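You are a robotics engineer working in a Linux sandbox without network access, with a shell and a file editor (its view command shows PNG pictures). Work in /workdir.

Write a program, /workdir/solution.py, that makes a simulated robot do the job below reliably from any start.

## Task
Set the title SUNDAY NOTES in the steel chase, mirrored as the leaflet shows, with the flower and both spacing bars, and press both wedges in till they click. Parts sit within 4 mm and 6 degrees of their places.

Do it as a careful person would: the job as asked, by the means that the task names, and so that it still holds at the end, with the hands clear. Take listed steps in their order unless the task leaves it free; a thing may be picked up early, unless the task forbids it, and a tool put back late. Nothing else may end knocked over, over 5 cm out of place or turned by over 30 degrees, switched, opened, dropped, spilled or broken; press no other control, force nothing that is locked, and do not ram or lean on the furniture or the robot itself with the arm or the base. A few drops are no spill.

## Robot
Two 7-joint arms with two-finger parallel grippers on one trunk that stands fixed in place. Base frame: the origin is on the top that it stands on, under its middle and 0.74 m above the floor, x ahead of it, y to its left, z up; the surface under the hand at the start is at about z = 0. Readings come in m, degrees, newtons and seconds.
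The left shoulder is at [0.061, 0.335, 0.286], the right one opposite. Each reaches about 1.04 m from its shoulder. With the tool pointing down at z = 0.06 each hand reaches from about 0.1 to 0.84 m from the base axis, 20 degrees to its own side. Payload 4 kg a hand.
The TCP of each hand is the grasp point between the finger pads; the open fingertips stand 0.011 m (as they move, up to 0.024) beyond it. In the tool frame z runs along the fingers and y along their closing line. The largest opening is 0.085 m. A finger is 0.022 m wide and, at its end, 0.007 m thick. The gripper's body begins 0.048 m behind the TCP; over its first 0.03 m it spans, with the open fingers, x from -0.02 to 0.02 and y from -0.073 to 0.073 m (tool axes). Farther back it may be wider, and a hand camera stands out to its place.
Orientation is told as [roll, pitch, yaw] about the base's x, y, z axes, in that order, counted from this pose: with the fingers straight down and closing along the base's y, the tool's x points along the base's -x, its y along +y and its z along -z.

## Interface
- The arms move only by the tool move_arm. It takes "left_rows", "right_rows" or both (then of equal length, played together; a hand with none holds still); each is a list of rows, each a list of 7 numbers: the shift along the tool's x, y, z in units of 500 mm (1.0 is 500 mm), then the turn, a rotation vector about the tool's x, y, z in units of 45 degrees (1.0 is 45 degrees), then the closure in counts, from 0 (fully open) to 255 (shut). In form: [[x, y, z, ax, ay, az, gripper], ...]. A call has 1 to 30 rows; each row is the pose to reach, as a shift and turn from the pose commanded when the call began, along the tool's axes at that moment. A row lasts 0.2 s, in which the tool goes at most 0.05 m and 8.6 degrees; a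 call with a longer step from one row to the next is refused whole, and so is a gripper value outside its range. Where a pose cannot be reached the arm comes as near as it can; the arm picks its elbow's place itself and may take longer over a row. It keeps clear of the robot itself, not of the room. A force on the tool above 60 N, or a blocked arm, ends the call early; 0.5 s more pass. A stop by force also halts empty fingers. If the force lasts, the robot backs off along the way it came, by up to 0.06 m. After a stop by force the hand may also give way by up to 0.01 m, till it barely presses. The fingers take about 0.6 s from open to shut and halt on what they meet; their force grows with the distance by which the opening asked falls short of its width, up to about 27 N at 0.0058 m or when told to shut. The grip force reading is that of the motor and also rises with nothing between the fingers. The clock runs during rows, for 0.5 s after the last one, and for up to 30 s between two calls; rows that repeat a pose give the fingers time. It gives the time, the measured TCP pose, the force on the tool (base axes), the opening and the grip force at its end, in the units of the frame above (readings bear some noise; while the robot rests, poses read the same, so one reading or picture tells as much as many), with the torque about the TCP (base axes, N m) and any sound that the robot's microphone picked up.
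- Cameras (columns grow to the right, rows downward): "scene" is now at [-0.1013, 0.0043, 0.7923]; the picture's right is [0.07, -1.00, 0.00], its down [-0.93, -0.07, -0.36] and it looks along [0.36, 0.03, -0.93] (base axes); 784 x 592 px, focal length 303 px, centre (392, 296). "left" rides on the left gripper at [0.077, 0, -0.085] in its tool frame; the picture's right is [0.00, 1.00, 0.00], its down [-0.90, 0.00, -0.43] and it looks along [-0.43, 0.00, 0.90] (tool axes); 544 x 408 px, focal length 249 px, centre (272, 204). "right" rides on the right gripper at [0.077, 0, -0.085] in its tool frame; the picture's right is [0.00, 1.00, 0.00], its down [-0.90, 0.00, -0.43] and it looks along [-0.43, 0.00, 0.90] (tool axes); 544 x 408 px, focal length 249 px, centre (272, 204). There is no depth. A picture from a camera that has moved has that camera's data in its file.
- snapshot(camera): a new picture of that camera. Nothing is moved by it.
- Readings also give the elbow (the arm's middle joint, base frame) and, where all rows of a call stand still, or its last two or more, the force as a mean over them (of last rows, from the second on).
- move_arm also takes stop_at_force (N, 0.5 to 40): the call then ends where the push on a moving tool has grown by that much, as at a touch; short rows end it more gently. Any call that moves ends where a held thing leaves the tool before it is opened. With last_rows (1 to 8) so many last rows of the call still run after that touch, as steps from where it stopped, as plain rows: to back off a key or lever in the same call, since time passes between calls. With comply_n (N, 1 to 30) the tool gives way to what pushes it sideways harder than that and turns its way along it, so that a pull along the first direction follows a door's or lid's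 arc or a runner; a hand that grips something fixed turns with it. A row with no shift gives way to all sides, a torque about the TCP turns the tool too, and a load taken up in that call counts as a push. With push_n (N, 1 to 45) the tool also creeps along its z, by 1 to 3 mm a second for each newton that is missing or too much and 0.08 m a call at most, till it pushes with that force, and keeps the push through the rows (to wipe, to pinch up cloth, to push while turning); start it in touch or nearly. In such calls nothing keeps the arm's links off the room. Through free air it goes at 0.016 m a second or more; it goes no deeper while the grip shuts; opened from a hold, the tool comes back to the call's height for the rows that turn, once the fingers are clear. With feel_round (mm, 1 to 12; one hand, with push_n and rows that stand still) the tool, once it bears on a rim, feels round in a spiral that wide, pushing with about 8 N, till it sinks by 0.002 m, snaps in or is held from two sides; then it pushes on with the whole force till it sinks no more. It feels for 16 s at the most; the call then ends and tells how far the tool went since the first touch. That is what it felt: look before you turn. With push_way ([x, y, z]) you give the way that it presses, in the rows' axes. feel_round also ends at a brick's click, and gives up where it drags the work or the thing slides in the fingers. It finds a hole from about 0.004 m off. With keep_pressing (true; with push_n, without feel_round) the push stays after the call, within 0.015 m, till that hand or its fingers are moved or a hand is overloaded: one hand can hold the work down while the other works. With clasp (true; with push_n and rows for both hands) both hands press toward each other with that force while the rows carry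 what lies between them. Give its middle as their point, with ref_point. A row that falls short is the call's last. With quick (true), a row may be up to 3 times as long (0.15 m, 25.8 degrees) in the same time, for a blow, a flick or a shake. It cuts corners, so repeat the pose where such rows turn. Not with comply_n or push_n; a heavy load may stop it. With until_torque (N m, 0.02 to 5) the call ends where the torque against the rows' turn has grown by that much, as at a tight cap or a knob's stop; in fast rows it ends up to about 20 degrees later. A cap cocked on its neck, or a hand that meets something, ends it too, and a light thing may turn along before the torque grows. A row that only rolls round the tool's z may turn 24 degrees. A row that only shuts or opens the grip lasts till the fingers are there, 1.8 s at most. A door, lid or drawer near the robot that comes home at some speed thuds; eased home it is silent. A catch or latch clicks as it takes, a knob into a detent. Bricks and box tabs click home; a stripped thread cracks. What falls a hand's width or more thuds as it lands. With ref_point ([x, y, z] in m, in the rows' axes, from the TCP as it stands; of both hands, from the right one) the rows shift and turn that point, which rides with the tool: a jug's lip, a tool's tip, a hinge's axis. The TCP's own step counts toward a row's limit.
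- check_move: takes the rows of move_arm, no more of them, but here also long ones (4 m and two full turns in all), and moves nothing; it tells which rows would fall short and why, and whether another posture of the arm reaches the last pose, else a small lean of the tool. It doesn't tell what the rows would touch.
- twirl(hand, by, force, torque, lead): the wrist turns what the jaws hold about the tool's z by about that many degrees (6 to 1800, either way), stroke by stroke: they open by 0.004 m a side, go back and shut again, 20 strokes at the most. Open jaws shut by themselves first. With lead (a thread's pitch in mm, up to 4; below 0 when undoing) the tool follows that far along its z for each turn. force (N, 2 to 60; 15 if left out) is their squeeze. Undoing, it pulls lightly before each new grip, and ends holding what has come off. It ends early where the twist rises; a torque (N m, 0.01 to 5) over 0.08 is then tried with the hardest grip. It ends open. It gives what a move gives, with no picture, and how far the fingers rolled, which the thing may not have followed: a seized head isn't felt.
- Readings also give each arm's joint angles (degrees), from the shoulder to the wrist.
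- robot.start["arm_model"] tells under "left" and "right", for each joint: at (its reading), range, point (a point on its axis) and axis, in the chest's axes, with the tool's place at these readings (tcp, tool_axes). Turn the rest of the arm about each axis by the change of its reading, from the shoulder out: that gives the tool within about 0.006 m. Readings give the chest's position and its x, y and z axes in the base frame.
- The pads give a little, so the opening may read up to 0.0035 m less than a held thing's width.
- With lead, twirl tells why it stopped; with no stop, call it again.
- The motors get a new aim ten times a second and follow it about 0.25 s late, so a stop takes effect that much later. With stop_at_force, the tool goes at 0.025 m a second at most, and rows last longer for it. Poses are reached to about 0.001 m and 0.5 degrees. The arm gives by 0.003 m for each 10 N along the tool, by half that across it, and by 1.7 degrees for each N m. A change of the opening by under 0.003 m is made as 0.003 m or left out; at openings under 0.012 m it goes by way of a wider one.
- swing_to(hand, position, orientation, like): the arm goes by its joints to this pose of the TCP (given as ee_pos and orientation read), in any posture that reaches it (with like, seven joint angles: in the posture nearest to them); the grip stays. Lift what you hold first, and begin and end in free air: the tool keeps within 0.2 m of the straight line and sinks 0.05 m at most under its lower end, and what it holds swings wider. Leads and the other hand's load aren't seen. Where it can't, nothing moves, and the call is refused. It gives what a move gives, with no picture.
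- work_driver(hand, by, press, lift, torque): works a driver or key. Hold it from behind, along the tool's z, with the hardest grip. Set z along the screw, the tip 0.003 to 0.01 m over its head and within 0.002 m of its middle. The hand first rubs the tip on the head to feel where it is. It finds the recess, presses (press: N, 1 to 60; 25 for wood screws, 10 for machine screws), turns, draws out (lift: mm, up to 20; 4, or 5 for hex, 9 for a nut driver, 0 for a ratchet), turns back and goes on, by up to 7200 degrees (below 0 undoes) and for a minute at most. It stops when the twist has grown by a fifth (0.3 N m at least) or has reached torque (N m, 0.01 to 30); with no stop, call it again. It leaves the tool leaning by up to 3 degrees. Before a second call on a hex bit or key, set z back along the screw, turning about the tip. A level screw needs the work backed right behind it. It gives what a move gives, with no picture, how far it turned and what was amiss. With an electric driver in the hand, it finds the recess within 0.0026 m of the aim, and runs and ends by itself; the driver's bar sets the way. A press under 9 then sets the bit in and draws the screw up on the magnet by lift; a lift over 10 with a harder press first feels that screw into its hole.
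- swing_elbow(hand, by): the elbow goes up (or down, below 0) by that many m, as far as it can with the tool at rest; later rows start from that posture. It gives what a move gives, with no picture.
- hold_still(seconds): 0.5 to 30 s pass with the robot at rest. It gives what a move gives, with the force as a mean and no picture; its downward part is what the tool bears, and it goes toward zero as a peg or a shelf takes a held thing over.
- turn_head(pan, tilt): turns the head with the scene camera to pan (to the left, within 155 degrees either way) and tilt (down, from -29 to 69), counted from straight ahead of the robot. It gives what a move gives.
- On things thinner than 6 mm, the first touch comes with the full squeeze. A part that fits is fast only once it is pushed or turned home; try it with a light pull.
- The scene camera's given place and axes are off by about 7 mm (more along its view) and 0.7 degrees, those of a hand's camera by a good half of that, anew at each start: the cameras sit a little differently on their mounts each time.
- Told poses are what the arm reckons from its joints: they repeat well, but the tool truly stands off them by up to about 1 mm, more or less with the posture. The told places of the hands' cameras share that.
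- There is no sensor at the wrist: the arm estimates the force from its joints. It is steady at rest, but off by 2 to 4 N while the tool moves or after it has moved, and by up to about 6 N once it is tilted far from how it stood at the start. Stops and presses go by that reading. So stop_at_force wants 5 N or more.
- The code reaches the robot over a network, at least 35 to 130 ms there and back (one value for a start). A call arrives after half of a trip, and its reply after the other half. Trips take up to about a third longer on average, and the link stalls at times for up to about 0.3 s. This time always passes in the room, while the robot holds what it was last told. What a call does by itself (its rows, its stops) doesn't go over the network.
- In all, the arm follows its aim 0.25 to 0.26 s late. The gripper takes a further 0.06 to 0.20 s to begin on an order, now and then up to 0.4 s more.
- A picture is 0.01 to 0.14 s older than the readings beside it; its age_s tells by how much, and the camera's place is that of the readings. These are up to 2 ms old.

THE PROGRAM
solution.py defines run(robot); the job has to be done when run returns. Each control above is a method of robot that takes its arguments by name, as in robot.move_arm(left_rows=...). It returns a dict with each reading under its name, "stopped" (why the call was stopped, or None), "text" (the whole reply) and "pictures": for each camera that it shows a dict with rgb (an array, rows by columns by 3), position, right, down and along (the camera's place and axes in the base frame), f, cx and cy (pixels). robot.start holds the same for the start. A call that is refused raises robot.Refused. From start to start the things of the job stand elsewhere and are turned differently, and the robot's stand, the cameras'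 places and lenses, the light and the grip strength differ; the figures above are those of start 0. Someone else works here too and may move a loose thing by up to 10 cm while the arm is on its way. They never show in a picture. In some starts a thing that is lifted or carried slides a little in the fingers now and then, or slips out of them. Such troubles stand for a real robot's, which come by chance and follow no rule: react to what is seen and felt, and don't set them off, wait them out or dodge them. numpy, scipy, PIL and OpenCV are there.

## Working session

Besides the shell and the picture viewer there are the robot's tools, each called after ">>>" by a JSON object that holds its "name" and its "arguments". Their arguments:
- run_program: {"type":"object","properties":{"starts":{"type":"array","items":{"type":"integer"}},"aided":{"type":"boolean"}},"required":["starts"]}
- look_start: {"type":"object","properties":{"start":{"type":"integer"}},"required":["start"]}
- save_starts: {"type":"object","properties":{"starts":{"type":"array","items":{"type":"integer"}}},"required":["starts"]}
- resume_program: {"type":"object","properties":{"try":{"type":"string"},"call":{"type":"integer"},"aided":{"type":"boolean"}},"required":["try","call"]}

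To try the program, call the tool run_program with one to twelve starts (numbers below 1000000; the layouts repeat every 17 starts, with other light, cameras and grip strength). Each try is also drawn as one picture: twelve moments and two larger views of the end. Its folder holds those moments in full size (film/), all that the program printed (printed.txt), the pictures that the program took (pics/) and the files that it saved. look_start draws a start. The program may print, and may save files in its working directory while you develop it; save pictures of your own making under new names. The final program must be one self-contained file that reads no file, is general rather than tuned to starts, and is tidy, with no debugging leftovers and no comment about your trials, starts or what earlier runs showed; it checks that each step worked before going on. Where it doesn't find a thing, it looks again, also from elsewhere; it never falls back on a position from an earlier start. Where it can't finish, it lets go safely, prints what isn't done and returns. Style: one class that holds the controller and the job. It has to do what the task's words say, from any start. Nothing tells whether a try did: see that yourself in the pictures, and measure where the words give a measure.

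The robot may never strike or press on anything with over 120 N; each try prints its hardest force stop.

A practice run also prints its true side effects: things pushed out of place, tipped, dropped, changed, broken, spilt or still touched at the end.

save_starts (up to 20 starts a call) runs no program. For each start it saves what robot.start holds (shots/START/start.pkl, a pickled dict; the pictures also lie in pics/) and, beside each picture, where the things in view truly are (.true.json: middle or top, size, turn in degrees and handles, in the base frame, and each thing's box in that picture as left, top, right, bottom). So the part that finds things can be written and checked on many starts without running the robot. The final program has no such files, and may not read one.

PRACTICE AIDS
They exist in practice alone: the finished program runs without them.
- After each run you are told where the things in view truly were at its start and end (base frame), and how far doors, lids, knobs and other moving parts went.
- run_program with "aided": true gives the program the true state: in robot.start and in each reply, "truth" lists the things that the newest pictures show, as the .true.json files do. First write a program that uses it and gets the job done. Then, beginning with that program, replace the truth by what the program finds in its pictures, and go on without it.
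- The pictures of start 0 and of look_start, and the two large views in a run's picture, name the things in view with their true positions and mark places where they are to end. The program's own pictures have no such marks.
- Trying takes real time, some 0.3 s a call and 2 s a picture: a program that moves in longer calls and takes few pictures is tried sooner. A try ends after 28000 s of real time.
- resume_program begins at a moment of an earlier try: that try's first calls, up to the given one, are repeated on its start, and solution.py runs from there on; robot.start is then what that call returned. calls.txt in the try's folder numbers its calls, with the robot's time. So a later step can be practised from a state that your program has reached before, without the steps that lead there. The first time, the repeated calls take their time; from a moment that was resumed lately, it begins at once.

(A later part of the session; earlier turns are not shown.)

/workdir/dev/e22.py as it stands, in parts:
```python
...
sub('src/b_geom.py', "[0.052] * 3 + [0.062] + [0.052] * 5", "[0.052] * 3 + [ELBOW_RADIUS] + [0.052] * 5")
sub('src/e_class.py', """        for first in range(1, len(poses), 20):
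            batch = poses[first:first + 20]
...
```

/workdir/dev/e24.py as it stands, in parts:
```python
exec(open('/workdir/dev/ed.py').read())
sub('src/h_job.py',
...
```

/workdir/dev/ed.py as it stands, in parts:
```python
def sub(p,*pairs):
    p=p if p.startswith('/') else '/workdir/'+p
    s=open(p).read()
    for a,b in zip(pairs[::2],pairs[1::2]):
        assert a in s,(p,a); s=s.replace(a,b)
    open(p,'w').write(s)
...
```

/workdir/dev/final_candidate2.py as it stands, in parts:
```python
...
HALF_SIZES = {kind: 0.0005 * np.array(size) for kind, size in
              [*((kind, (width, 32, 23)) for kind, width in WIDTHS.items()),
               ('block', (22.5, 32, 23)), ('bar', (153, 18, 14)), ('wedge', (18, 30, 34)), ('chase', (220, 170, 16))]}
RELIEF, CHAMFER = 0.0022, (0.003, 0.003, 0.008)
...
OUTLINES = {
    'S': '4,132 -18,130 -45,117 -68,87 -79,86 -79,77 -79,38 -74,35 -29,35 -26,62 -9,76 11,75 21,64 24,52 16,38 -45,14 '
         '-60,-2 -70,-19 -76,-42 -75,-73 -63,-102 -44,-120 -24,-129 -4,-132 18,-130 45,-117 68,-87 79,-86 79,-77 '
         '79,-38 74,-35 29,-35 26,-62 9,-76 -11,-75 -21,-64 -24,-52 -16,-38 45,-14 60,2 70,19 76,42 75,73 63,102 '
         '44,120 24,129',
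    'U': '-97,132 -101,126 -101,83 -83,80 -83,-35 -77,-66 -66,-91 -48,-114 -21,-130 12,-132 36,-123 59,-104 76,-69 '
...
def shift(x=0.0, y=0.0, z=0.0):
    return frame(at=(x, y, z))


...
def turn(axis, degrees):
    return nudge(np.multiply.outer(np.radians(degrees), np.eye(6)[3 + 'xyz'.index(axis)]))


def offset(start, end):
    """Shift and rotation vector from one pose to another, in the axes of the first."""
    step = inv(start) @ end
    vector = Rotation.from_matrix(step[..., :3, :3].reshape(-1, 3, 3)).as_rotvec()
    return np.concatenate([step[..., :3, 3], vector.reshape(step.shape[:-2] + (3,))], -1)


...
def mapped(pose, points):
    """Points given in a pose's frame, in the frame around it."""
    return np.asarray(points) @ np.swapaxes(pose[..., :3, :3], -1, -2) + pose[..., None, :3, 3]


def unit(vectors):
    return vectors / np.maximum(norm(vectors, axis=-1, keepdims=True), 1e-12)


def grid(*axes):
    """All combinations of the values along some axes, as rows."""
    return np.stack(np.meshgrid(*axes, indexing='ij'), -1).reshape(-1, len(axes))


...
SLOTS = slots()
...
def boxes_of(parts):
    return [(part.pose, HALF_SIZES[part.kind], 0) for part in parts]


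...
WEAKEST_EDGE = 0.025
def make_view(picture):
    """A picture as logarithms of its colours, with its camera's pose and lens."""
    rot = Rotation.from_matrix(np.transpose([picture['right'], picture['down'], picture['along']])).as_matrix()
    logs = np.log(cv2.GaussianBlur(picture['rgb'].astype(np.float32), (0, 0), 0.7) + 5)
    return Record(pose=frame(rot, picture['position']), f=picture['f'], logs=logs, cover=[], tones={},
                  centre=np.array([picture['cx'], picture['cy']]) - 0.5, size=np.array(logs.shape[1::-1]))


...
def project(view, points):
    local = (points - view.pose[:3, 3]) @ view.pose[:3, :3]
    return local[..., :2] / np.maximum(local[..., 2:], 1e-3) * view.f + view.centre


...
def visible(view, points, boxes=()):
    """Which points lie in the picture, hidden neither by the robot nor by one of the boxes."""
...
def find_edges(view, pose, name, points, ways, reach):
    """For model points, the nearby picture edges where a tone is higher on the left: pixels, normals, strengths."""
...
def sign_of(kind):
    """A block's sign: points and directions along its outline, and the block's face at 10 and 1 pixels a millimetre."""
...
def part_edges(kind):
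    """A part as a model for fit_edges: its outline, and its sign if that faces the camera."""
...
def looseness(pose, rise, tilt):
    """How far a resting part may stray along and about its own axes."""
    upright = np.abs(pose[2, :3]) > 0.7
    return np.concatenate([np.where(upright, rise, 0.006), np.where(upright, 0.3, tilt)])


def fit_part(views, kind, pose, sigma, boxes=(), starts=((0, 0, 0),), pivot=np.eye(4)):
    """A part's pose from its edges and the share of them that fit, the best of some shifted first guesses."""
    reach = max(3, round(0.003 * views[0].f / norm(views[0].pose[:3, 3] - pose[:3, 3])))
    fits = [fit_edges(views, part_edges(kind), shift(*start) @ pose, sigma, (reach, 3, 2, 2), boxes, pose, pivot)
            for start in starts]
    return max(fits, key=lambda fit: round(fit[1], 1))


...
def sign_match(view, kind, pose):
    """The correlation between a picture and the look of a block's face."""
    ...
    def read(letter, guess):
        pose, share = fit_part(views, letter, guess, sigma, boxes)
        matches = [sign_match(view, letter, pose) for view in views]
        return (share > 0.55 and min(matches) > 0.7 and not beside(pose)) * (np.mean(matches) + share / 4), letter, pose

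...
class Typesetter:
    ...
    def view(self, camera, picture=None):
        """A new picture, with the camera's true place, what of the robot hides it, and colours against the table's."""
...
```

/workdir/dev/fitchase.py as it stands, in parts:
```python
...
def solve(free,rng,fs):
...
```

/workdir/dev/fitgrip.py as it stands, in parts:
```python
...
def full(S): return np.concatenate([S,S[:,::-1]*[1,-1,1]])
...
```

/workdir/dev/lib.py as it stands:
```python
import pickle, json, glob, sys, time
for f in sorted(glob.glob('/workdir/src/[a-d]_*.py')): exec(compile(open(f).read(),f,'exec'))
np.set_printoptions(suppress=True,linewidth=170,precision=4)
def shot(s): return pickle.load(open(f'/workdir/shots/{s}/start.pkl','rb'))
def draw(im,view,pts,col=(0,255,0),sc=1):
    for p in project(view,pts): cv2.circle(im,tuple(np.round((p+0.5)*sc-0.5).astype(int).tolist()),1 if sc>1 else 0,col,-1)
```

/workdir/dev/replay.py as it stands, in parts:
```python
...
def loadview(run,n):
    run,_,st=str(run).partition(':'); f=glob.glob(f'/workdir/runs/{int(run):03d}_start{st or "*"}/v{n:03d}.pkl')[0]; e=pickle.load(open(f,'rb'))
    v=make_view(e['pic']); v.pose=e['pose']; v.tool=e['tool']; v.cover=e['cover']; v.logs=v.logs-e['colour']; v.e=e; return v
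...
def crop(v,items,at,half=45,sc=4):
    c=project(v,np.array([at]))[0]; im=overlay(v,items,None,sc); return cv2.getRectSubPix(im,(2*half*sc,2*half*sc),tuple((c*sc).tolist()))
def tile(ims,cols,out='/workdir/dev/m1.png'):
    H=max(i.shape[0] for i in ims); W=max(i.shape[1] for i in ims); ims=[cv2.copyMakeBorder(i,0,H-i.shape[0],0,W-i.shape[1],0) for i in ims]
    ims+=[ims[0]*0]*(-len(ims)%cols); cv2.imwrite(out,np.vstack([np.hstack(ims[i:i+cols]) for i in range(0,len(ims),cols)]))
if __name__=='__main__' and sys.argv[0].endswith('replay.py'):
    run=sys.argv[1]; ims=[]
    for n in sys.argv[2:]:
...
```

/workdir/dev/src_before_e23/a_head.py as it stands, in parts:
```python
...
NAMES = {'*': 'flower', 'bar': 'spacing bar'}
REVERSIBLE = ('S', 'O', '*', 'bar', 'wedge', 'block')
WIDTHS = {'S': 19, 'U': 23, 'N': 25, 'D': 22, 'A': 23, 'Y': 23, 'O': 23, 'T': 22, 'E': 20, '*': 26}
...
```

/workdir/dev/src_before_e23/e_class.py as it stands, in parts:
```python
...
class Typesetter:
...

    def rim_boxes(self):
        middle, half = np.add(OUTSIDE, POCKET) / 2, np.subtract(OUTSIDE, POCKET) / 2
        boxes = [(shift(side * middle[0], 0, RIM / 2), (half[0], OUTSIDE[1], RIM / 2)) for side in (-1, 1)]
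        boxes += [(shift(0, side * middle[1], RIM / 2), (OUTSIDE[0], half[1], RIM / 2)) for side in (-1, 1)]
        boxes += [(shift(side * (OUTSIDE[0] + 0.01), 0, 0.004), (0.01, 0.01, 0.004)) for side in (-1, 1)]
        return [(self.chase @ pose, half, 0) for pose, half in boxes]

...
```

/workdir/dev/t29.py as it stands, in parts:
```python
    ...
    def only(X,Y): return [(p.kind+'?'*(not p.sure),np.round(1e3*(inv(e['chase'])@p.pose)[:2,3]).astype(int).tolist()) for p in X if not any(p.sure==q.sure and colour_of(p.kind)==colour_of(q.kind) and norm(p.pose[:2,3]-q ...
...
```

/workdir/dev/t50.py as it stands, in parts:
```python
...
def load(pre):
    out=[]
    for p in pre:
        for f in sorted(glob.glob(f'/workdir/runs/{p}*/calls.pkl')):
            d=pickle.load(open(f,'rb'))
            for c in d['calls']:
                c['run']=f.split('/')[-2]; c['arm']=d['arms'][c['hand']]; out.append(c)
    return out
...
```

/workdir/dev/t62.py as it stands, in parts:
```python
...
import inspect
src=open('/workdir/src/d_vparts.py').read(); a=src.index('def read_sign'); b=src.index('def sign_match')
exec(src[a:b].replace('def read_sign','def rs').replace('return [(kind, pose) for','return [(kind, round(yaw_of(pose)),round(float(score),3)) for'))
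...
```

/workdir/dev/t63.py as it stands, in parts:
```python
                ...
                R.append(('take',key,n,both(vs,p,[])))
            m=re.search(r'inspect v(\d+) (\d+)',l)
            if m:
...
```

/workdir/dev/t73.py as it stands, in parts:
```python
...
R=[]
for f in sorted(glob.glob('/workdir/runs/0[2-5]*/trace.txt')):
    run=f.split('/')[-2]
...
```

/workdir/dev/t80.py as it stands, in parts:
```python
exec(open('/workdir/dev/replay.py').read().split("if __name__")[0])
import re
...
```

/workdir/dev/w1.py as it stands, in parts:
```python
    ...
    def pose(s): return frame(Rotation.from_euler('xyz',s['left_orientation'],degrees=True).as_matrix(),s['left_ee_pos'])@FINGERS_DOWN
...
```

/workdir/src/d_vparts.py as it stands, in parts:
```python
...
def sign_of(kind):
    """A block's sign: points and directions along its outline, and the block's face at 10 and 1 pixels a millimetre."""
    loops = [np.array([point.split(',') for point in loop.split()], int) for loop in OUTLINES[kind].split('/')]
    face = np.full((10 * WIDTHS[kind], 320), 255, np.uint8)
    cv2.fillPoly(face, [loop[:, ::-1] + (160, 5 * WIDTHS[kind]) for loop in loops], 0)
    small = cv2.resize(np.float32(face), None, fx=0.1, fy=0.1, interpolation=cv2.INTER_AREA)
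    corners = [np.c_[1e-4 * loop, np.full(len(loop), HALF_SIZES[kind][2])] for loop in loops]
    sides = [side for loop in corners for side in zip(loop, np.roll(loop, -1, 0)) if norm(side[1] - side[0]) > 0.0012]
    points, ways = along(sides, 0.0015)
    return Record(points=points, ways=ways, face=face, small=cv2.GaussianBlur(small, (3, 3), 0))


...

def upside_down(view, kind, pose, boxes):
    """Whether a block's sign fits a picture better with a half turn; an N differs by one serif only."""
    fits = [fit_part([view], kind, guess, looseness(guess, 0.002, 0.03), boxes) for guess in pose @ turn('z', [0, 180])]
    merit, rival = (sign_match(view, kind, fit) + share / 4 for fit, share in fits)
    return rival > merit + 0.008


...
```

```bash
cd /workdir && cat > dev/t82.py <<'E'
exec(open('/workdir/dev/lib.py').read())
D=pickle.load(open('dev/sviews.pkl','rb'))
def mk(c):
    v=make_view(c['pic']); v.pose=c['pose']; v.cover=c['cover']; v.logs=v.logs-c['colour']; return v
S=sign_of('S'); N=len(S.points); print(N)
opp=np.array([norm(S.points[:,:2]+p[:2],axis=1).argmin() for p in S.points])
R=[]
for o in D:
    v=mk(o['c']); pose=o['pose']
    name,pts,ways=part_edges('S')(v,pose)[-1]
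    px,nrm,st=find_edges(v,pose,name,pts,ways,2)
    out=np.cross(ways,(0,0,1))
    p0=project(v,mapped(pose,pts)); sc=((project(v,mapped(pose,pts+1e-4*out))-p0)*nrm).sum(1)/0.1
    r=((px-p0)*nrm).sum(1)/sc; r[(st<WEAKEST_EDGE)|~visible(v,mapped(pose,pts))]=np.nan
    R.append(r)
R=np.array(R); q=np.array([o['q'] for o in D]); pickle.dump(R,open('dev/sres.pkl','wb'))
for lo,hi in ((600,1000),(1000,1200),(1200,2000)):
    m=(q>lo)&(q<=hi); med=np.nanmedian(R[m],0); anti=(med-med[opp])/2
    print(lo,m.sum(),'rms anti',anti.std(),'sym',((med+med[opp])/2).mean(),'noise',np.nanmedian(np.abs(R[m]-med))*1.48)
m=q>1200; med=np.nanmedian(R[m],0); anti=(med-med[opp])/2
im=np.full((900,700,3),255,np.uint8); f=lambda p:(int(350+30e3*p[0]),int(450-30e3*p[1]))
out=np.cross(S.ways,(0,0,1))
for i,p in enumerate(S.points):
    cv2.circle(im,f(p),2,(0,0,0),-1); cv2.line(im,f(p),f(p+out[i]*anti[i]*5e-3),(0,0,255),2); cv2.line(im,f(p),f(p+out[i]*(med[i]-anti[i])*5e-3+S.ways[i]*1e-4),(255,0,0),1)
cv2.imwrite('dev/m2.png',im)
# statistic
A=np.c_[out[:,:2]]
w=anti-A@np.linalg.lstsq(A,anti,rcond=None)[0]
print('pattern rms',w.std())
def stat(r):
    a=(r-r[opp])/2; ok=np.isfinite(a); X=np.c_[w,A][ok]; y=a[ok]; wt=np.ones(len(y))
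    for _ in range(4):
        b=np.linalg.lstsq(X*wt[:,None],y*wt,rcond=None)[0]; wt=1/np.sqrt(1+((y-X@b)/0.15)**2)
    return b[0]
s=np.array([stat(r) for r in R])
for lo,hi in ((600,800),(800,1000),(1000,1200),(1200,1400),(1400,2000)):
    m=(q>lo)&(q<=hi); print(lo,m.sum(),'mean %.2f sd %.2f min %.2f neg %d'%(s[m].mean(),s[m].std(),s[m].min(),(s[m]<0).sum()))
for k in sorted(set(o['key'] for o in D)):
    m=np.array([o['key']==k for o in D])&(q>1000); 
    if m.any(): print(k,m.sum(),'%.2f %.2f'%(s[m].mean(),s[m].min()))
E
time python dev/t82.py
```

```text
70
600 317 rms anti 0.0913635918484847 sym -0.06472936521522869 noise 0.15398986828977773
1000 313 rms anti 0.09209139863643562 sym -0.06666340129820048 noise 0.14652771747383833
1200 205 rms anti 0.09776576659814241 sym -0.10180625295259094 noise 0.13529835671234755
pattern rms 0.09078775721190452
600 216 mean 0.97 sd 0.29 min 0.10 neg 0
800 101 mean 0.97 sd 0.30 min -0.25 neg 1
1000 313 mean 1.00 sd 0.28 min 0.08 neg 0
1200 109 mean 1.01 sd 0.23 min 0.40 neg 0
1400 96 mean 1.01 sd 0.19 min 0.36 neg 0
(0.04, 0.109, 0.012) 25 1.13 0.74
(0.119, 0.141, 0.012) 22 0.85 0.35
(0.137, 0.055, 0.012) 27 1.12 0.77
(0.149, -0.142, 0.012) 20 0.92 0.37
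(0.152, 0.244, 0.012) 7 1.06 0.75
(0.161, 0.325, 0.015) 10 1.20 0.97
(0.164, -0.047, 0.012) 19 0.94 0.65
(0.176, -0.106, 0.012) 24 1.07 0.77
(0.186, 0.317, 0.012) 2 0.84 0.74
(0.214, 0.122, 0.017) 10 1.12 0.66
(0.215, -0.091, 0.012) 8 1.03 0.40
(0.238, -0.361, 0.017) 15 0.95 0.59
(0.264, -0.196, 0.012) 21 0.87 0.36
(0.304, -0.089, 0.012) 20 0.89 0.54
(0.331, 0.351, 0.017) 11 1.12 0.68
(0.354, -0.118, 0.012) 18 0.97 0.49
(0.402, -0.26, 0.012) 21 0.97 0.59
(0.46, 0.196, 0.012) 20 1.13 0.74
(0.461, -0.121, 0.012) 12 0.92 0.63
(0.479, -0.058, 0.012) 24 0.92 0.38
(0.494, 0.189, 0.012) 16 1.01 0.60
(0.497, 0.116, 0.012) 10 0.94 0.58
(0.5, -0.325, 0.012) 18 0.89 0.36
(0.505, -0.277, 0.012) 7 0.93 0.53
(0.512, 0.416, 0.012) 10 0.83 0.08
(0.548, -0.07, 0.012) 21 0.91 0.39
(0.582, -0.215, 0.012) 20 0.98 0.28
(0.776, 0.046, 0.017) 28 1.18 0.66
(0.819, -0.201, 0.012) 27 1.11 0.40
(0.87, -0.111, 0.012) 16 0.92 0.53
(1.016, 0.064, 0.012) 9 1.07 0.79
real	0m1.694s
user	0m1.752s
sys	0m0.096s
```

View /workdir/dev/m2.png

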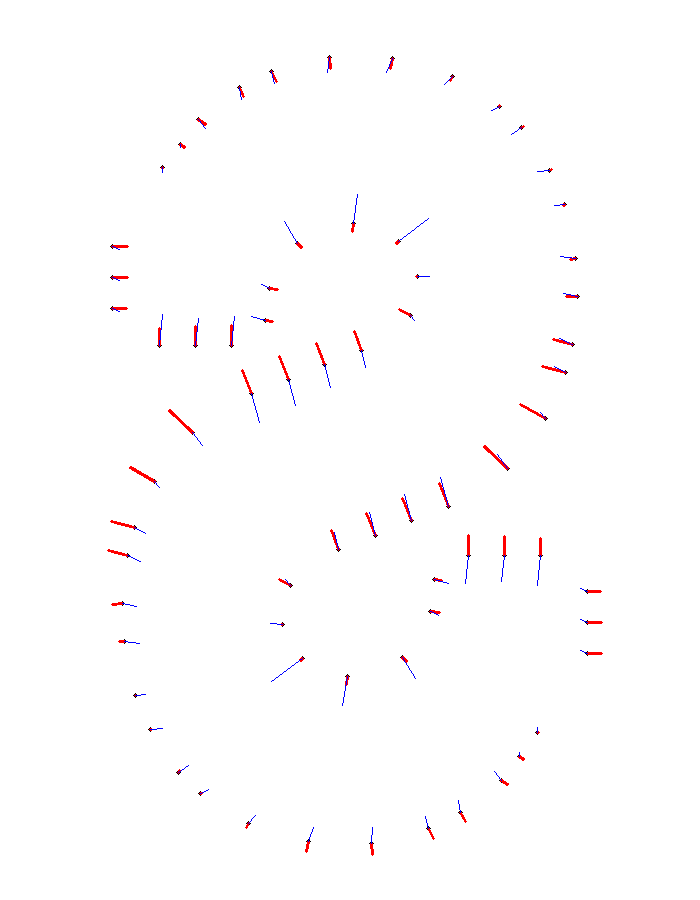

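```bash
cd /workdir && cat > dev/t83.py <<'E'
exec(open('/workdir/dev/lib.py').read())
import textwrap
D=pickle.load(open('dev/sviews.pkl','rb'))
def mk(c):
    v=make_view(c['pic']); v.pose=c['pose']; v.cover=c['cover']; v.logs=v.logs-c['colour']; return v
V=np.array([p.split(',') for p in OUTLINES['S'].split()],float); n=len(V); h=n//2
# dense points on sides
I,T=[],[]
for i in range(n):
    L=norm(V[(i+1)%n]-V[i]); k=max(1,int(round(L/6)))
    if L>12:
        for t in 0.15+0.7*(np.arange(k)+.5)/k: I.append(i); T.append(t)
I,T=np.array(I),np.array(T)
P=np.c_[1e-4*(V[I]*(1-T[:,None])+V[(I+1)%n]*T[:,None]),np.full(len(I),HALF_SIZES['S'][2])]; W=unit(np.c_[V[(I+1)%n]-V[I],0*I]); out=np.cross(W,(0,0,1))
R=[]
for o in D:
    if o['q']<1000: continue
    v=mk(o['c']); pose=o['pose']; eye=(inv(pose)@v.pose)[:3,3]
    pts=P-np.outer((out*(eye-P)).sum(1)>0,(0,0,RELIEF))
    px,nrm,st=find_edges(v,pose,'dark',pts,W,2)
    p0=project(v,mapped(pose,pts)); sc=((project(v,mapped(pose,pts+1e-4*out))-p0)*nrm).sum(1)
    r=((px-p0)*nrm).sum(1)/sc; r[(st<WEAKEST_EDGE)|~visible(v,mapped(pose,pts))]=np.nan; R.append(r)
med=np.nanmedian(R,0); opp=np.array([norm(P[:,:2]+p[:2],axis=1).argmin() for p in P]); anti=(med-med[opp])/2
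A=np.zeros((len(I),h,2))
for j,(i,t) in enumerate(zip(I,T)): A[j,i%h]+=(1-t)*out[j,:2]; A[j,(i+1)%h]+=t*out[j,:2]
A=A.reshape(len(I),-1); Dm=np.kron(np.eye(h)-np.roll(np.eye(h),1,1),np.eye(2))*0.4
d=np.linalg.lstsq(np.r_[A,Dm],np.r_[anti,np.zeros(2*h)],rcond=None)[0].reshape(h,2)
print('fit rms',(A@d.ravel()-anti).std(),anti.std()); print(np.c_[V[:h],d].round(1))
for g in (1.0,1.3):
    V2=V+g*np.r_[d,d]; print(g,' '.join('%d,%d'%tuple(np.round(p)) for p in V2))
pickle.dump((V,d),open('dev/soutline.pkl','wb'))
E
python dev/t83.py
cat > dev/t84.py <<'E'
exec(open('/workdir/dev/lib.py').read())
D=pickle.load(open('dev/sviews.pkl','rb')); V,d=pickle.load(open('dev/soutline.pkl','rb'))
OUTLINES['S']=' '.join('%d,%d'%tuple(np.round(p)) for p in V+float(sys.argv[1])*np.r_[d,d]); sign_of.cache_clear()
def mk(c):
    v=make_view(c['pic']); v.pose=c['pose']; v.cover=c['cover']; v.logs=v.logs-c['colour']; return v
rng=np.random.default_rng(0); R=[]
for o in D:
    v=mk(o['c']); r=[]
    for f in (0,180):
        g=o['pose']@shift(*rng.uniform(-5e-4,5e-4,2))@turn('z',f+rng.uniform(-5,5))
        p,s=fit_part([v],'S',g,looseness(g,0.002,0.1)); r.append((sign_match(v,'S',p),s))
    R.append(np.subtract(*r))
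R=np.array(R); q=np.array([o['q'] for o in D])
for name,s in (('match',R[:,0]),('share/4',R[:,1]/4),('merit',R[:,0]+R[:,1]/4)):
  for lo,hi in ((600,1000),(1000,1200),(1200,2000)):
    m=(q>lo)&(q<=hi); print(name,lo,m.sum(),'mean %.4f sd %.4f min %.4f neg %d'%(s[m].mean(),s[m].std(),s[m].min(),(s[m]<0).sum()))
E
python dev/t84.py 1.0
```

```text
fit rms 0.041087536567651885 0.965927263730409
[[   4.   132.     0.3   -0.9]
 [ -18.   130.     0.3   -0.8]
 [ -45.   117.     0.5   -0.6]
 [ -68.    87.     0.2    0.1]
 [ -79.    86.     0.6    0.3]
 [ -79.    77.     0.9    0.5]
 [ -79.    38.     1.     0.7]
 [ -74.    35.     0.9    0.9]
 [ -29.    35.     0.9    1.2]
 [ -26.    62.     0.8   -0.2]
 [  -9.    76.     0.6   -0.6]
 [  11.    75.     0.5   -0.5]
 [  21.    64.     0.3   -0.1]
 [  24.    52.     0.1    0.3]
 [  16.    38.    -0.3    0.9]
 [ -45.    14.    -1.2    1.3]
 [ -60.    -2.    -1.5    1.4]
 [ -70.   -19.    -1.4    1.1]
 [ -76.   -42.    -0.8    0.8]
 [ -75.   -73.    -0.2    0.3]
 [ -63.  -102.     0.2    0.1]
 [ -44.  -120.     0.2   -0.3]
 [ -24.  -129.     0.2   -0.6]]
1.0 4,131 -18,129 -45,116 -68,87 -78,86 -78,78 -78,39 -73,36 -28,36 -25,62 -8,75 11,75 21,64 24,52 16,39 -46,15 -61,-1 -71,-18 -77,-41 -75,-73 -63,-102 -44,-120 -24,-130 -4,-133 18,-131 45,-118 68,-87 80,-86 80,-76 80,-37 75,-34 30,-34 27,-62 10,-77 -11,-75 -21,-64 -24,-52 -16,-37 44,-13 59,3 69,20 75,43 75,73 63,102 44,120 24,128
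1.3 4,131 -18,129 -44,116 -68,87 -78,86 -78,78 -78,39 -73,36 -28,37 -25,62 -8,75 12,74 21,64 24,52 16,39 -47,16 -62,0 -72,-18 -77,-41 -75,-73 -63,-102 -44,-120 -24,-130 -4,-133 18,-131 46,-118 68,-87 80,-86 80,-76 80,-37 75,-34 30,-33 27,-62 10,-77 -10,-76 -21,-64 -24,-52 -16,-37 43,-12 58,4 68,20 75,43 75,73 63,102 44,120 24,128
match 600 317 mean 0.0053 sd 0.0063 min -0.0106 neg 65
match 1000 313 mean 0.0060 sd 0.0074 min -0.0168 neg 63
match 1200 205 mean 0.0065 sd 0.0058 min -0.0093 neg 30
share/4 600 317 mean 0.0005 sd 0.0040 min -0.0105 neg 105
share/4 1000 313 mean 0.0002 sd 0.0044 min -0.0262 neg 109
share/4 1200 205 mean 0.0017 sd 0.0055 min -0.0157 neg 58
merit 600 317 mean 0.0058 sd 0.0077 min -0.0154 neg 69
merit 1000 313 mean 0.0062 sd 0.0082 min -0.0173 neg 63
merit 1200 205 mean 0.0082 sd 0.0080 min -0.0109 neg 32
```

```bash
cd /workdir && cp -r src dev/src_before_e25 && cat > dev/e25.py <<'E'
exec(open('/workdir/dev/ed.py').read())
import re, textwrap
S='4,131 -18,129 -45,116 -68,87 -78,86 -78,78 -78,39 -73,36 -28,36 -25,62 -8,75 11,75 21,64 24,52 16,39 -46,15 -61,-1 -71,-18 -77,-41 -75,-73 -63,-102 -44,-120 -24,-130 -4,-133 18,-131 45,-118 68,-87 80,-86 80,-76 80,-37 75,-34 30,-34 27,-62 10,-77 -11,-75 -21,-64 -24,-52 -16,-37 44,-13 59,3 69,20 75,43 75,73 63,102 44,120 24,128'
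p='/workdir/src/a_headglyphs.py'; t=open(p).read()
L=textwrap.wrap(S,108)
new="    'S': "+"\n         ".join("'%s%s'"%(x,' ' if i<len(L)-1 else '') for i,x in enumerate(L))+',\n'
t=t[:t.index("    'S':")]+new+t[t.index("    'U':"):]; open(p,'w').write(t)
sub('/workdir/src/a_head.py',"REVERSIBLE = ('S', 'O',","REVERSIBLE = ('O',")
sub('/workdir/src/d_vparts.py',"    return Record(points=points, ways=ways, face=face, small=","    return Record(outline=loops[0], points=points, ways=ways, face=face, small=")
sub('/workdir/src/d_vparts.py','''def upside_down(view, kind, pose, boxes):
    """Whether a block's sign fits a picture better with a half turn; an N differs by one serif only."""
''','''def uprightness(view, pose, boxes):
    """About 1 if an S stands as posed, -1 if it is turned by half, and 0 if too little of it shows.

    Its lower bowl is slightly fuller than the upper one, so its edges are compared with those opposite them.
    """
    sign, misses, clear = sign_of('S'), [], True
    for twin in pose @ turn('z', [180, 0]):
        name, points, ways = part_edges('S')(view, twin)[-1]
        if name != 'dark':
            return 0.0
        pixels, normals, strength = find_edges(view, twin, name, points, ways, 2)
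        misses.append(((project(view, mapped(twin, points)) - pixels) * normals).sum(1))
        clear &= visible(view, mapped(twin, points), boxes) & (strength > WEAKEST_EDGE)
    depths = [cv2.pointPolygonTest(np.float32(-sign.outline), point[:2], True) for point in 1e4 * sign.points]
    differences = 1e4 * np.subtract(*misses)[clear] * norm(view.pose[:3, 3] - pose[:3, 3]) / view.f
    causes, weights = np.c_[depths, normals][clear], np.ones(clear.sum())
    for _ in range(4):
        amounts = np.linalg.solve(causes.T * weights @ causes + np.diag([15, 0.1, 0.1]), causes.T * weights @ differences)
        weights = 1 / (1 + ((differences - causes @ amounts) / 3) ** 2)
    return amounts[0]


def upside_down(view, kind, pose, boxes):
    """Whether a block's sign fits a picture better with a half turn; an N differs by one serif only."""
''')
E
cat dev/ed.py; python dev/e25.py && cat > dev/t85.py <<'E'
exec(open('/workdir/dev/lib.py').read())
D=pickle.load(open('dev/sviews.pkl','rb'))
def mk(c):
    v=make_view(c['pic']); v.pose=c['pose']; v.cover=c['cover']; v.logs=v.logs-c['colour']; return v
rng=np.random.default_rng(0); R=[]
for o in D:
    v=mk(o['c']); r=[]
    for f in (0,180):
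        g=o['pose']@shift(*rng.uniform(-5e-4,5e-4,2))@turn('z',f+rng.uniform(-5,5))
        p,s=fit_part([v],'S',g,looseness(g,0.002,0.1)); r.append(uprightness(v,p,()))
    R.append(r)
R=np.array(R); q=np.array([o['q'] for o in D])
for name,s in (('true',R[:,0]),('turned',-R[:,1])):
  for lo,hi in ((600,1000),(1000,1200),(1200,2000)):
    m=(q>lo)&(q<=hi); print(name,lo,m.sum(),'mean %.2f sd %.2f min %.2f neg %d'%(s[m].mean(),s[m].std(),s[m].min(),(s[m]<0).sum()))
E
python dev/t85.py
```

```text
def sub(p,*pairs):
    p=p if p.startswith('/') else '/workdir/'+p
    s=open(p).read()
    for a,b in zip(pairs[::2],pairs[1::2]):
        assert a in s,(p,a); s=s.replace(a,b)
    open(p,'w').write(s)
def cut(p,start,end,new):
    p='/workdir/'+p; s=open(p).read(); a=s.index(start); b=s.index(end,a) if end else len(s); open(p,'w').write(s[:a]+new+s[b:])
true 600 317 mean 1.05 sd 0.36 min -0.39 neg 1
true 1000 313 mean 0.99 sd 0.27 min 0.10 neg 0
true 1200 205 mean 1.04 sd 0.24 min 0.38 neg 0
turned 600 317 mean 1.04 sd 0.37 min -0.36 neg 1
turned 1000 313 mean 0.99 sd 0.27 min -0.03 neg 1
turned 1200 205 mean 1.03 sd 0.24 min 0.17 neg 0
```

```bash
cd /workdir && grep -n "def rim_boxes" -A8 src/*.py && cat > dev/t86.py <<'E'
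exec(open('/workdir/dev/lib.py').read())
import re, textwrap
src=open('src/e_class.py').read(); i=src.index('    def rim_boxes'); j=src.index('\n    def ',i+10); exec(textwrap.dedent(src[i:j]))
IDX=[i for i,(k,_) in enumerate(SLOTS) if k=='S']; OUT=[]
for r in sorted(glob.glob('runs/0[3-5]*_start*')):
    try: tr=open(r+'/trace.txt').read()
    except: continue
    todo=[(int(n),None) for n in re.findall(r'v(\d+) sits S True',tr)]+[(int(n),'insp') for n in re.findall(r'inspect v(\d+)',tr)]
    for n,what in todo:
        try: e=pickle.load(open(r+'/v%03d.pkl'%n,'rb'))
        except: continue
        if e['camera']=='scene': continue
        v=make_view(e['pic']); v.pose=e['pose']; v.cover=e['cover']; v.logs=v.logs-e['colour']
        for idx in ([i for i in IDX if i<e['seated']] if what else [e['seated']]):
            seat=e['chase']@SLOTS[idx][1]
            others=[Record(kind=k,pose=e['chase']@s) for i,(k,s) in enumerate(SLOTS[:e['seated']]) if i!=idx]
            boxes=[*boxes_of(others),*rim_boxes(Record(chase=e['chase']))]
            starts=grid((0,-0.0025),(0,-0.004),[0])@seat[:3,:3].T
            pose,share=fit_part([v],'S',seat,looseness(seat,0.002,0.03),boxes,starts)
            if share<0.45 or sign_match(v,'S',pose)<0.5: continue
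            s=v.pose[:3,3]-pose[:3,3]
            OUT.append((r,idx,n,what,uprightness(v,pose,boxes),v.f/norm(s)*unit(s)[2]**2))
pickle.dump(OUT,open('dev/sseated.pkl','wb'))
G={}
for o in OUT: G.setdefault(o[:2],[]).append(o)
rows=[]
for k,g in G.items():
    if len(g)<3: continue
    sg=np.sign(sum(o[4] for o in g))
    rows+=[(o[3] is not None,sg*o[4],o[5],o[1]) for o in g]
    if min(sg*o[4] for o in g)<0.1: print(k,[(o[2],round(o[4],2),int(o[5])) for o in g])
R=np.array(rows)
for w in (0,1):
  for idx in IDX:
    m=(R[:,0]==w)&(R[:,3]==idx); print('inspect' if w else 'sits',idx,m.sum(),'mean %.2f sd %.2f min %.2f'%(R[m,1].mean(),R[m,1].std(),R[m,1].min()),'q',np.percentile(R[m,2],[0,10,50]).round())
E
time python dev/t86.py
```

```text
src/e_class.py:141:    def rim_boxes(self):
src/e_class.py-142-        middle, half = np.add(OUTSIDE, POCKET) / 2, np.subtract(OUTSIDE, POCKET) / 2
src/e_class.py-143-        boxes = [(shift(side * middle[0], 0, RIM / 2), (half[0], OUTSIDE[1], RIM / 2)) for side in (-1, 1)]
src/e_class.py-144-        boxes += [(shift(0, side * middle[1], RIM / 2), (OUTSIDE[0], half[1], RIM / 2)) for side in (-1, 1)]
src/e_class.py-145-        boxes += [(shift(side * (OUTSIDE[0] + 0.01), 0, 0.004), (0.01, 0.01, 0.004)) for side in (-1, 1)]
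src/e_class.py-146-        return [(self.chase @ pose, half, 0) for pose, half in boxes]
src/e_class.py-147-
src/e_class.py-148-    def shape(self, hand):
src/e_class.py-149-        """The hand as it is now, with what it holds."""
('runs/030_start43', 0) [(15, np.float64(-1.41), 1179), (37, np.float64(-0.85), 1058), (70, np.float64(0.0), 1185), (105, np.float64(-0.83), 956)]
('runs/030_start44', 11) [(62, np.float64(-0.53), 1085), (67, np.float64(-0.1), 1247), (92, np.float64(-0.52), 1251)]
('runs/030_start45', 0) [(19, np.float64(-0.67), 1154), (45, np.float64(-0.06), 1180), (63, np.float64(-0.81), 1033), (81, np.float64(-1.03), 1030), (111, np.float64(-0.8), 1031)]
('runs/030_start48', 0) [(18, np.float64(0.65), 1230), (42, np.float64(1.37), 1212), (64, np.float64(1.4), 973), (77, np.float64(0.45), 1098), (96, np.float64(0.05), 1055), (125, np.float64(0.48), 1057)]
('runs/030_start49', 0) [(19, np.float64(1.07), 1154), (46, np.float64(0.0), 1208), (78, np.float64(0.88), 1209), (106, np.float64(1.1), 960)]
('runs/030_start57', 0) [(13, np.float64(1.2), 1219), (59, np.float64(0.0), 1210), (89, np.float64(0.84), 1028), (119, np.float64(0.0), 1213)]
('runs/030_start58', 0) [(19, np.float64(-0.47), 799), (46, np.float64(0.04), 1200), (67, np.float64(-0.18), 1198), (84, np.float64(-1.43), 1083), (98, np.float64(-0.86), 1071), (122, np.float64(-0.13), 1196)]
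('runs/030_start60', 11) [(62, np.float64(-0.0), 786), (67, np.float64(-0.79), 1372), (103, np.float64(-0.87), 1214)]
('runs/033_start50', 11) [(105, np.float64(0.11), 1137), (7, np.float64(-1.24), 997), (110, np.float64(-0.99), 1320), (119, np.float64(-0.95), 1321), (143, np.float64(-1.06), 1426)]
('runs/034_start61', 0) [(7, np.float64(-0.81), 1213), (35, np.float64(-1.01), 1071), (39, np.float64(-1.1), 1065), (44, np.float64(-1.4), 1075), (50, np.float64(0.0), 1173), (75, np.float64(-0.99), 1068), (81, np.float64(0.0), 1180), (91, np.float64(-1.81), 1191), (108, np.float64(-0.97), 1067)]
('runs/034_start62', 11) [(66, np.float64(0.15), 1127), (71, np.float64(-0.67), 1318), (84, np.float64(-0.87), 1307), (111, np.float64(-0.8), 1270), (115, np.float64(-0.88), 1296)]
('runs/034_start65', 0) [(18, np.float64(1.41), 1142), (39, np.float64(0.0), 1249), (45, np.float64(1.14), 950), (74, np.float64(1.4), 1052), (81, np.float64(1.09), 1136), (107, np.float64(1.03), 1061)]
('runs/034_start66', 0) [(23, np.float64(0.91), 834), (47, np.float64(1.37), 947), (52, np.float64(1.39), 948), (79, np.float64(0.05), 1197), (102, np.float64(0.87), 944), (120, np.float64(1.36), 942), (144, np.float64(0.16), 1207)]
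('runs/034_start70', 0) [(7, np.float64(1.13), 1173), (39, np.float64(0.75), 940), (45, np.float64(0.91), 934), (72, np.float64(0.0), 1238), (80, np.float64(1.3), 1084), (98, np.float64(1.03), 935)]
('runs/034_start71', 0) [(15, np.float64(0.33), 1198), (36, np.float64(0.94), 1016), (42, np.float64(1.25), 1219), (78, np.float64(0.0), 1198), (84, np.float64(0.0), 1203), (103, np.float64(0.97), 1225)]
('runs/041_start73', 0) [(16, np.float64(-1.06), 986), (43, np.float64(-0.37), 967), (49, np.float64(-0.7), 929), (54, np.float64(-0.95), 1033), (83, np.float64(-1.2), 1056), (90, np.float64(-0.78), 1132), (120, np.float64(0.0), 1199)]
('runs/041_start74', 0) [(13, np.float64(0.71), 1020), (22, np.float64(0.29), 1204), (62, np.float64(0.0), 1200), (68, np.float64(0.76), 876), (93, np.float64(0.78), 993), (99, np.float64(1.37), 1063), (125, np.float64(0.0), 1212)]
('runs/041_start75', 0) [(23, np.float64(1.18), 1174), (51, np.float64(0.0), 1214), (56, np.float64(0.0), 1211), (81, np.float64(0.7), 1035), (96, np.float64(0.0), 1218), (115, np.float64(0.0), 1205)]
('runs/041_start77', 0) [(13, np.float64(-0.87), 1223), (35, np.float64(-0.94), 964), (41, np.float64(0.0), 1179), (67, np.float64(0.0), 1184), (74, np.float64(-0.45), 1172), (111, np.float64(-0.98), 920)]
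('runs/041_start78', 0) [(7, np.float64(-1.23), 1291), (37, np.float64(-1.02), 1083), (42, np.float64(0.0), 1200), (72, np.float64(-1.01), 1084), (77, np.float64(0.0), 1199), (95, np.float64(-1.25), 1078)]
('runs/041_start80', 0) [(24, np.float64(-0.87), 1153), (35, np.float64(0.02), 1208), (51, np.float64(-0.93), 1021), (56, np.float64(-0.91), 1015), (82, np.float64(-0.81), 1067), (88, np.float64(-1.02), 1014), (114, np.float64(-0.76), 1104)]
('runs/041_start83', 0) [(19, np.float64(0.39), 1180), (44, np.float64(0.87), 1059), (49, np.float64(1.04), 949), (76, np.float64(0.0), 1216), (81, np.float64(0.0), 1216), (105, np.float64(0.0), 1226)]
('runs/041_start83', 11) [(71, np.float64(-0.05), 847), (76, np.float64(0.57), 1240), (81, np.float64(0.86), 1241), (105, np.float64(0.86), 1237)]
('runs/042_start86', 11) [(59, np.float64(1.05), 1151), (64, np.float64(-1.04), 1293), (69, np.float64(-1.05), 1344), (88, np.float64(-1.13), 1343)]
('runs/042_start88', 0) [(13, np.float64(-0.59), 1181), (43, np.float64(-1.47), 1108), (51, np.float64(-1.38), 983), (84, np.float64(0.0), 1219), (90, np.float64(0.0), 1228), (111, np.float64(-1.31), 986)]
('runs/042_start91', 11) [(87, np.float64(-0.09), 1127), (92, np.float64(-0.77), 1372), (98, np.float64(-1.16), 1374), (124, np.float64(-1.18), 1118)]
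('runs/042_start92', 0) [(22, np.float64(-0.72), 853), (51, np.float64(0.0), 1176), (56, np.float64(0.0), 1181), (81, np.float64(-1.18), 1081), (92, np.float64(-1.17), 1053), (123, np.float64(-1.44), 1075)]
('runs/042_start94', 0) [(15, np.float64(-1.12), 1182), (40, np.float64(-0.95), 1056), (50, np.float64(0.21), 1201), (78, np.float64(-0.89), 930), (84, np.float64(-0.57), 1200), (114, np.float64(-0.79), 924)]
('runs/042_start95', 0) [(7, np.float64(-0.62), 1202), (38, np.float64(-0.96), 1007), (43, np.float64(-0.17), 1173), (54, np.float64(0.04), 1168), (62, np.float64(-1.0), 1013), (86, np.float64(-0.03), 1174), (92, np.float64(-0.31), 1174), (110, np.float64(-1.19), 1004)]
('runs/046_start106', 0) [(10, np.float64(-0.99), 1204), (35, np.float64(-1.61), 1072), (40, np.float64(-1.5), 1075), (69, np.float64(-1.47), 1071), (74, np.float64(-0.04), 1186), (93, np.float64(-1.19), 1081)]
('runs/046_start106', 11) [(62, np.float64(-0.08), 1179), (69, np.float64(-1.05), 1356), (74, np.float64(-1.1), 1200), (93, np.float64(-0.8), 1329)]
('runs/046_start107', 11) [(77, np.float64(0.82), 1178), (82, np.float64(-1.11), 1280), (88, np.float64(-0.96), 1412), (118, np.float64(-0.82), 1410)]
('runs/046_start109', 0) [(19, np.float64(0.02), 815), (46, np.float64(-0.68), 889), (51, np.float64(-0.63), 898), (76, np.float64(-1.79), 1074), (83, np.float64(-1.1), 1041), (102, np.float64(-1.81), 1190)]
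('runs/046_start116', 0) [(24, np.float64(1.05), 941), (47, np.float64(0.54), 973), (57, np.float64(0.0), 1235), (86, np.float64(0.45), 1041), (92, np.float64(1.18), 978), (116, np.float64(0.98), 982)]
('runs/046_start126', 0) [(15, np.float64(0.69), 808), (22, np.float64(1.38), 927), (49, np.float64(0.0), 1192), (54, np.float64(0.0), 1199), (80, np.float64(0.94), 1057), (88, np.float64(1.28), 958), (107, np.float64(0.0), 1201)]
('runs/047_start133', 0) [(18, np.float64(1.44), 1179), (41, np.float64(0.0), 1211), (47, np.float64(1.0), 943), (78, np.float64(1.19), 1026), (84, np.float64(1.22), 1019), (111, np.float64(0.98), 1022)]
('runs/047_start143', 0) [(17, np.float64(-0.96), 1357), (24, np.float64(0.0), 1189), (49, np.float64(0.0), 1186), (54, np.float64(0.0), 1191), (80, np.float64(-1.45), 1026), (89, np.float64(-1.02), 1051), (106, np.float64(-0.62), 942), (116, np.float64(0.0), 1181)]
('runs/047_start150', 0) [(29, np.float64(-0.03), 1139), (50, np.float64(-0.02), 1183), (58, np.float64(-0.79), 936), (88, np.float64(-0.95), 1024), (94, np.float64(-1.07), 1019), (118, np.float64(-0.87), 1031)]
('runs/047_start177', 0) [(22, np.float64(-0.61), 785), (70, np.float64(0.0), 1202), (95, np.float64(-1.49), 1086), (119, np.float64(-1.22), 1077), (138, np.float64(0.0), 1199)]
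('runs/047_start177', 11) [(90, np.float64(0.07), 816), (95, np.float64(-1.18), 1334), (119, np.float64(-0.67), 1331), (138, np.float64(-0.9), 1272)]
('runs/048_start180', 11) [(62, np.float64(0.08), 1105), (67, np.float64(-0.78), 1336), (72, np.float64(-1.34), 1176), (91, np.float64(-0.41), 1240)]
('runs/048_start185', 0) [(19, np.float64(0.68), 1160), (44, np.float64(1.08), 924), (49, np.float64(0.94), 928), (52, np.float64(0.0), 1250), (80, np.float64(1.08), 1215), (87, np.float64(1.11), 1212), (111, np.float64(1.46), 1221)]
('runs/048_start189', 0) [(7, np.float64(1.07), 1209), (39, np.float64(0.97), 969), (45, np.float64(0.86), 968), (72, np.float64(0.0), 1185), (80, np.float64(0.36), 1062), (98, np.float64(1.05), 965)]
('runs/051_start1015', 0) [(19, np.float64(0.97), 1197), (44, np.float64(1.34), 1020), (49, np.float64(1.25), 1019), (80, np.float64(0.0), 1187), (86, np.float64(1.34), 1019), (110, np.float64(1.13), 1017)]
('runs/053_start194', 0) [(26, np.float64(-0.63), 868), (43, np.float64(-0.88), 929), (63, np.float64(-1.08), 953), (68, np.float64(-0.05), 1181), (93, np.float64(-1.32), 1040), (101, np.float64(-0.82), 1032), (120, np.float64(0.0), 1187), (124, np.float64(-0.07), 1183)]
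('runs/053_start194', 11) [(88, np.float64(0.08), 771), (93, np.float64(-0.85), 1318), (101, np.float64(-0.88), 1326), (120, np.float64(-0.82), 1259), (124, np.float64(-0.93), 1246)]
('runs/053_start195', 0) [(15, np.float64(1.33), 1321), (32, np.float64(0.78), 1095), (49, np.float64(0.6), 989), (59, np.float64(0.81), 1053), (72, np.float64(1.29), 1056), (99, np.float64(1.13), 1072), (105, np.float64(0.0), 1246), (130, np.float64(1.02), 1065)]
('runs/053_start196', 0) [(15, np.float64(-0.95), 1242), (34, np.float64(-1.59), 870), (48, np.float64(-0.67), 970), (54, np.float64(0.0), 1207), (80, np.float64(0.0), 1211), (86, np.float64(-0.94), 1078), (116, np.float64(-1.1), 931)]
('runs/058_start197', 0) [(7, np.float64(-0.78), 1236), (37, np.float64(-1.46), 1061), (42, np.float64(0.09), 1182), (67, np.float64(-0.63), 941), (73, np.float64(0.12), 1185), (92, np.float64(-0.76), 1067)]
('runs/058_start198', 0) [(14, np.float64(-0.48), 1183), (41, np.float64(0.0), 1193), (46, np.float64(-1.07), 1069), (72, np.float64(-0.92), 1063), (78, np.float64(-1.38), 1063), (103, np.float64(-1.0), 1062)]
('runs/058_start261', 0) [(15, np.float64(-0.74), 1005), (54, np.float64(0.0), 1202), (64, np.float64(-0.76), 848), (79, np.float64(-0.74), 1075), (101, np.float64(-1.05), 1072), (107, np.float64(0.0), 1198), (132, np.float64(0.0), 1211)]
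('runs/058_start264', 0) [(18, np.float64(-1.1), 1167), (40, np.float64(-0.93), 1038), (46, np.float64(-0.75), 936), (71, np.float64(-0.23), 932), (77, np.float64(0.23), 1179), (107, np.float64(-0.69), 933)]
('runs/058_start266', 0) [(14, np.float64(-0.69), 1150), (29, np.float64(-0.83), 942), (44, np.float64(0.18), 1211), (49, np.float64(-0.0), 1212), (77, np.float64(-1.04), 1075), (84, np.float64(-0.76), 1080), (114, np.float64(-1.24), 1079)]
sits 0 94 mean 0.84 sd 0.32 min -0.02 q [ 773.  858. 1166.]
sits 11 97 mean 0.79 sd 0.59 min -1.05 q [ 729.  808. 1162.]
inspect 0 521 mean 0.87 sd 0.44 min -0.23 q [ 732.  928. 1052.]
inspect 11 301 mean 1.00 sd 0.31 min 0.10 q [ 891. 1223. 1303.]
real	1m28.807s
user	1m25.888s
sys	0m1.855s
```

```bash
cd /workdir && cat > dev/t87.py <<'E'
exec(open('/workdir/dev/replay.py').read().split("\nif __name__")[0])
import textwrap
src=open('src/e_class.py').read(); i=src.index('    def rim_boxes'); j=src.index('\n    def ',i+10); exec(textwrap.dedent(src[i:j]))
ims=[]
for run,n,idx in (('42:86',59,11),('46:107',77,11),('42:86',64,11),('46:107',82,11),('46:106',62,11),('34:62',66,11),('48:180',62,11),('58:264',77,0)):
    v=loadview(run,n); e=v.e; seat=e['chase']@SLOTS[idx][1]
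    others=[Record(kind=k,pose=e['chase']@s) for i,(k,s) in enumerate(SLOTS[:e['seated']]) if i!=idx]
    boxes=[*boxes_of(others),*rim_boxes(Record(chase=e['chase']))]
    starts=grid((0,-0.0025),(0,-0.004),[0])@seat[:3,:3].T
    pose,share=fit_part([v],'S',seat,looseness(seat,0.002,0.03),boxes,starts); o=offset(seat,pose)
    print(run,n,round(uprightness(v,pose,boxes),2),round(share,2),round(sign_match(v,'S',pose),2),(o[:3]*1e3).round(1),np.degrees(o[3:]).round(1))
    ims.append(crop(v,[('S',pose)],pose[:3,3],half=36,sc=6))
tile(ims,4)
E
python dev/t87.py
```

```text
42:86 59 1.05 0.76 0.63 [-1.4  0.1 -0.1] [ 0.5 -1.  -0.1]
46:107 77 0.82 0.74 0.69 [-1.6 -0.2  0.1] [ 0.6 -0.9  0.4]
42:86 64 -1.04 0.83 0.69 [-1.  -0.  -1.6] [ 0.4 -1.  -0.3]
46:107 82 -1.11 0.95 0.82 [-0.1 -1.   0.4] [-0.7  0.2 -0.6]
46:106 62 -0.08 0.87 0.76 [-1.3 -0.1  0.3] [ 0.8 -1.1  0.2]
34:62 66 0.15 0.85 0.75 [-0.5 -0.4 -0.1] [ 0.2 -1.   0.5]
48:180 62 0.08 0.9 0.71 [-0.8 -0.  -0.4] [ 0.5 -1.1  0.2]
58:264 77 0.23 0.92 0.77 [ 0.9 -0.1 -0.8] [ 0.   0.3 -0.4]
```

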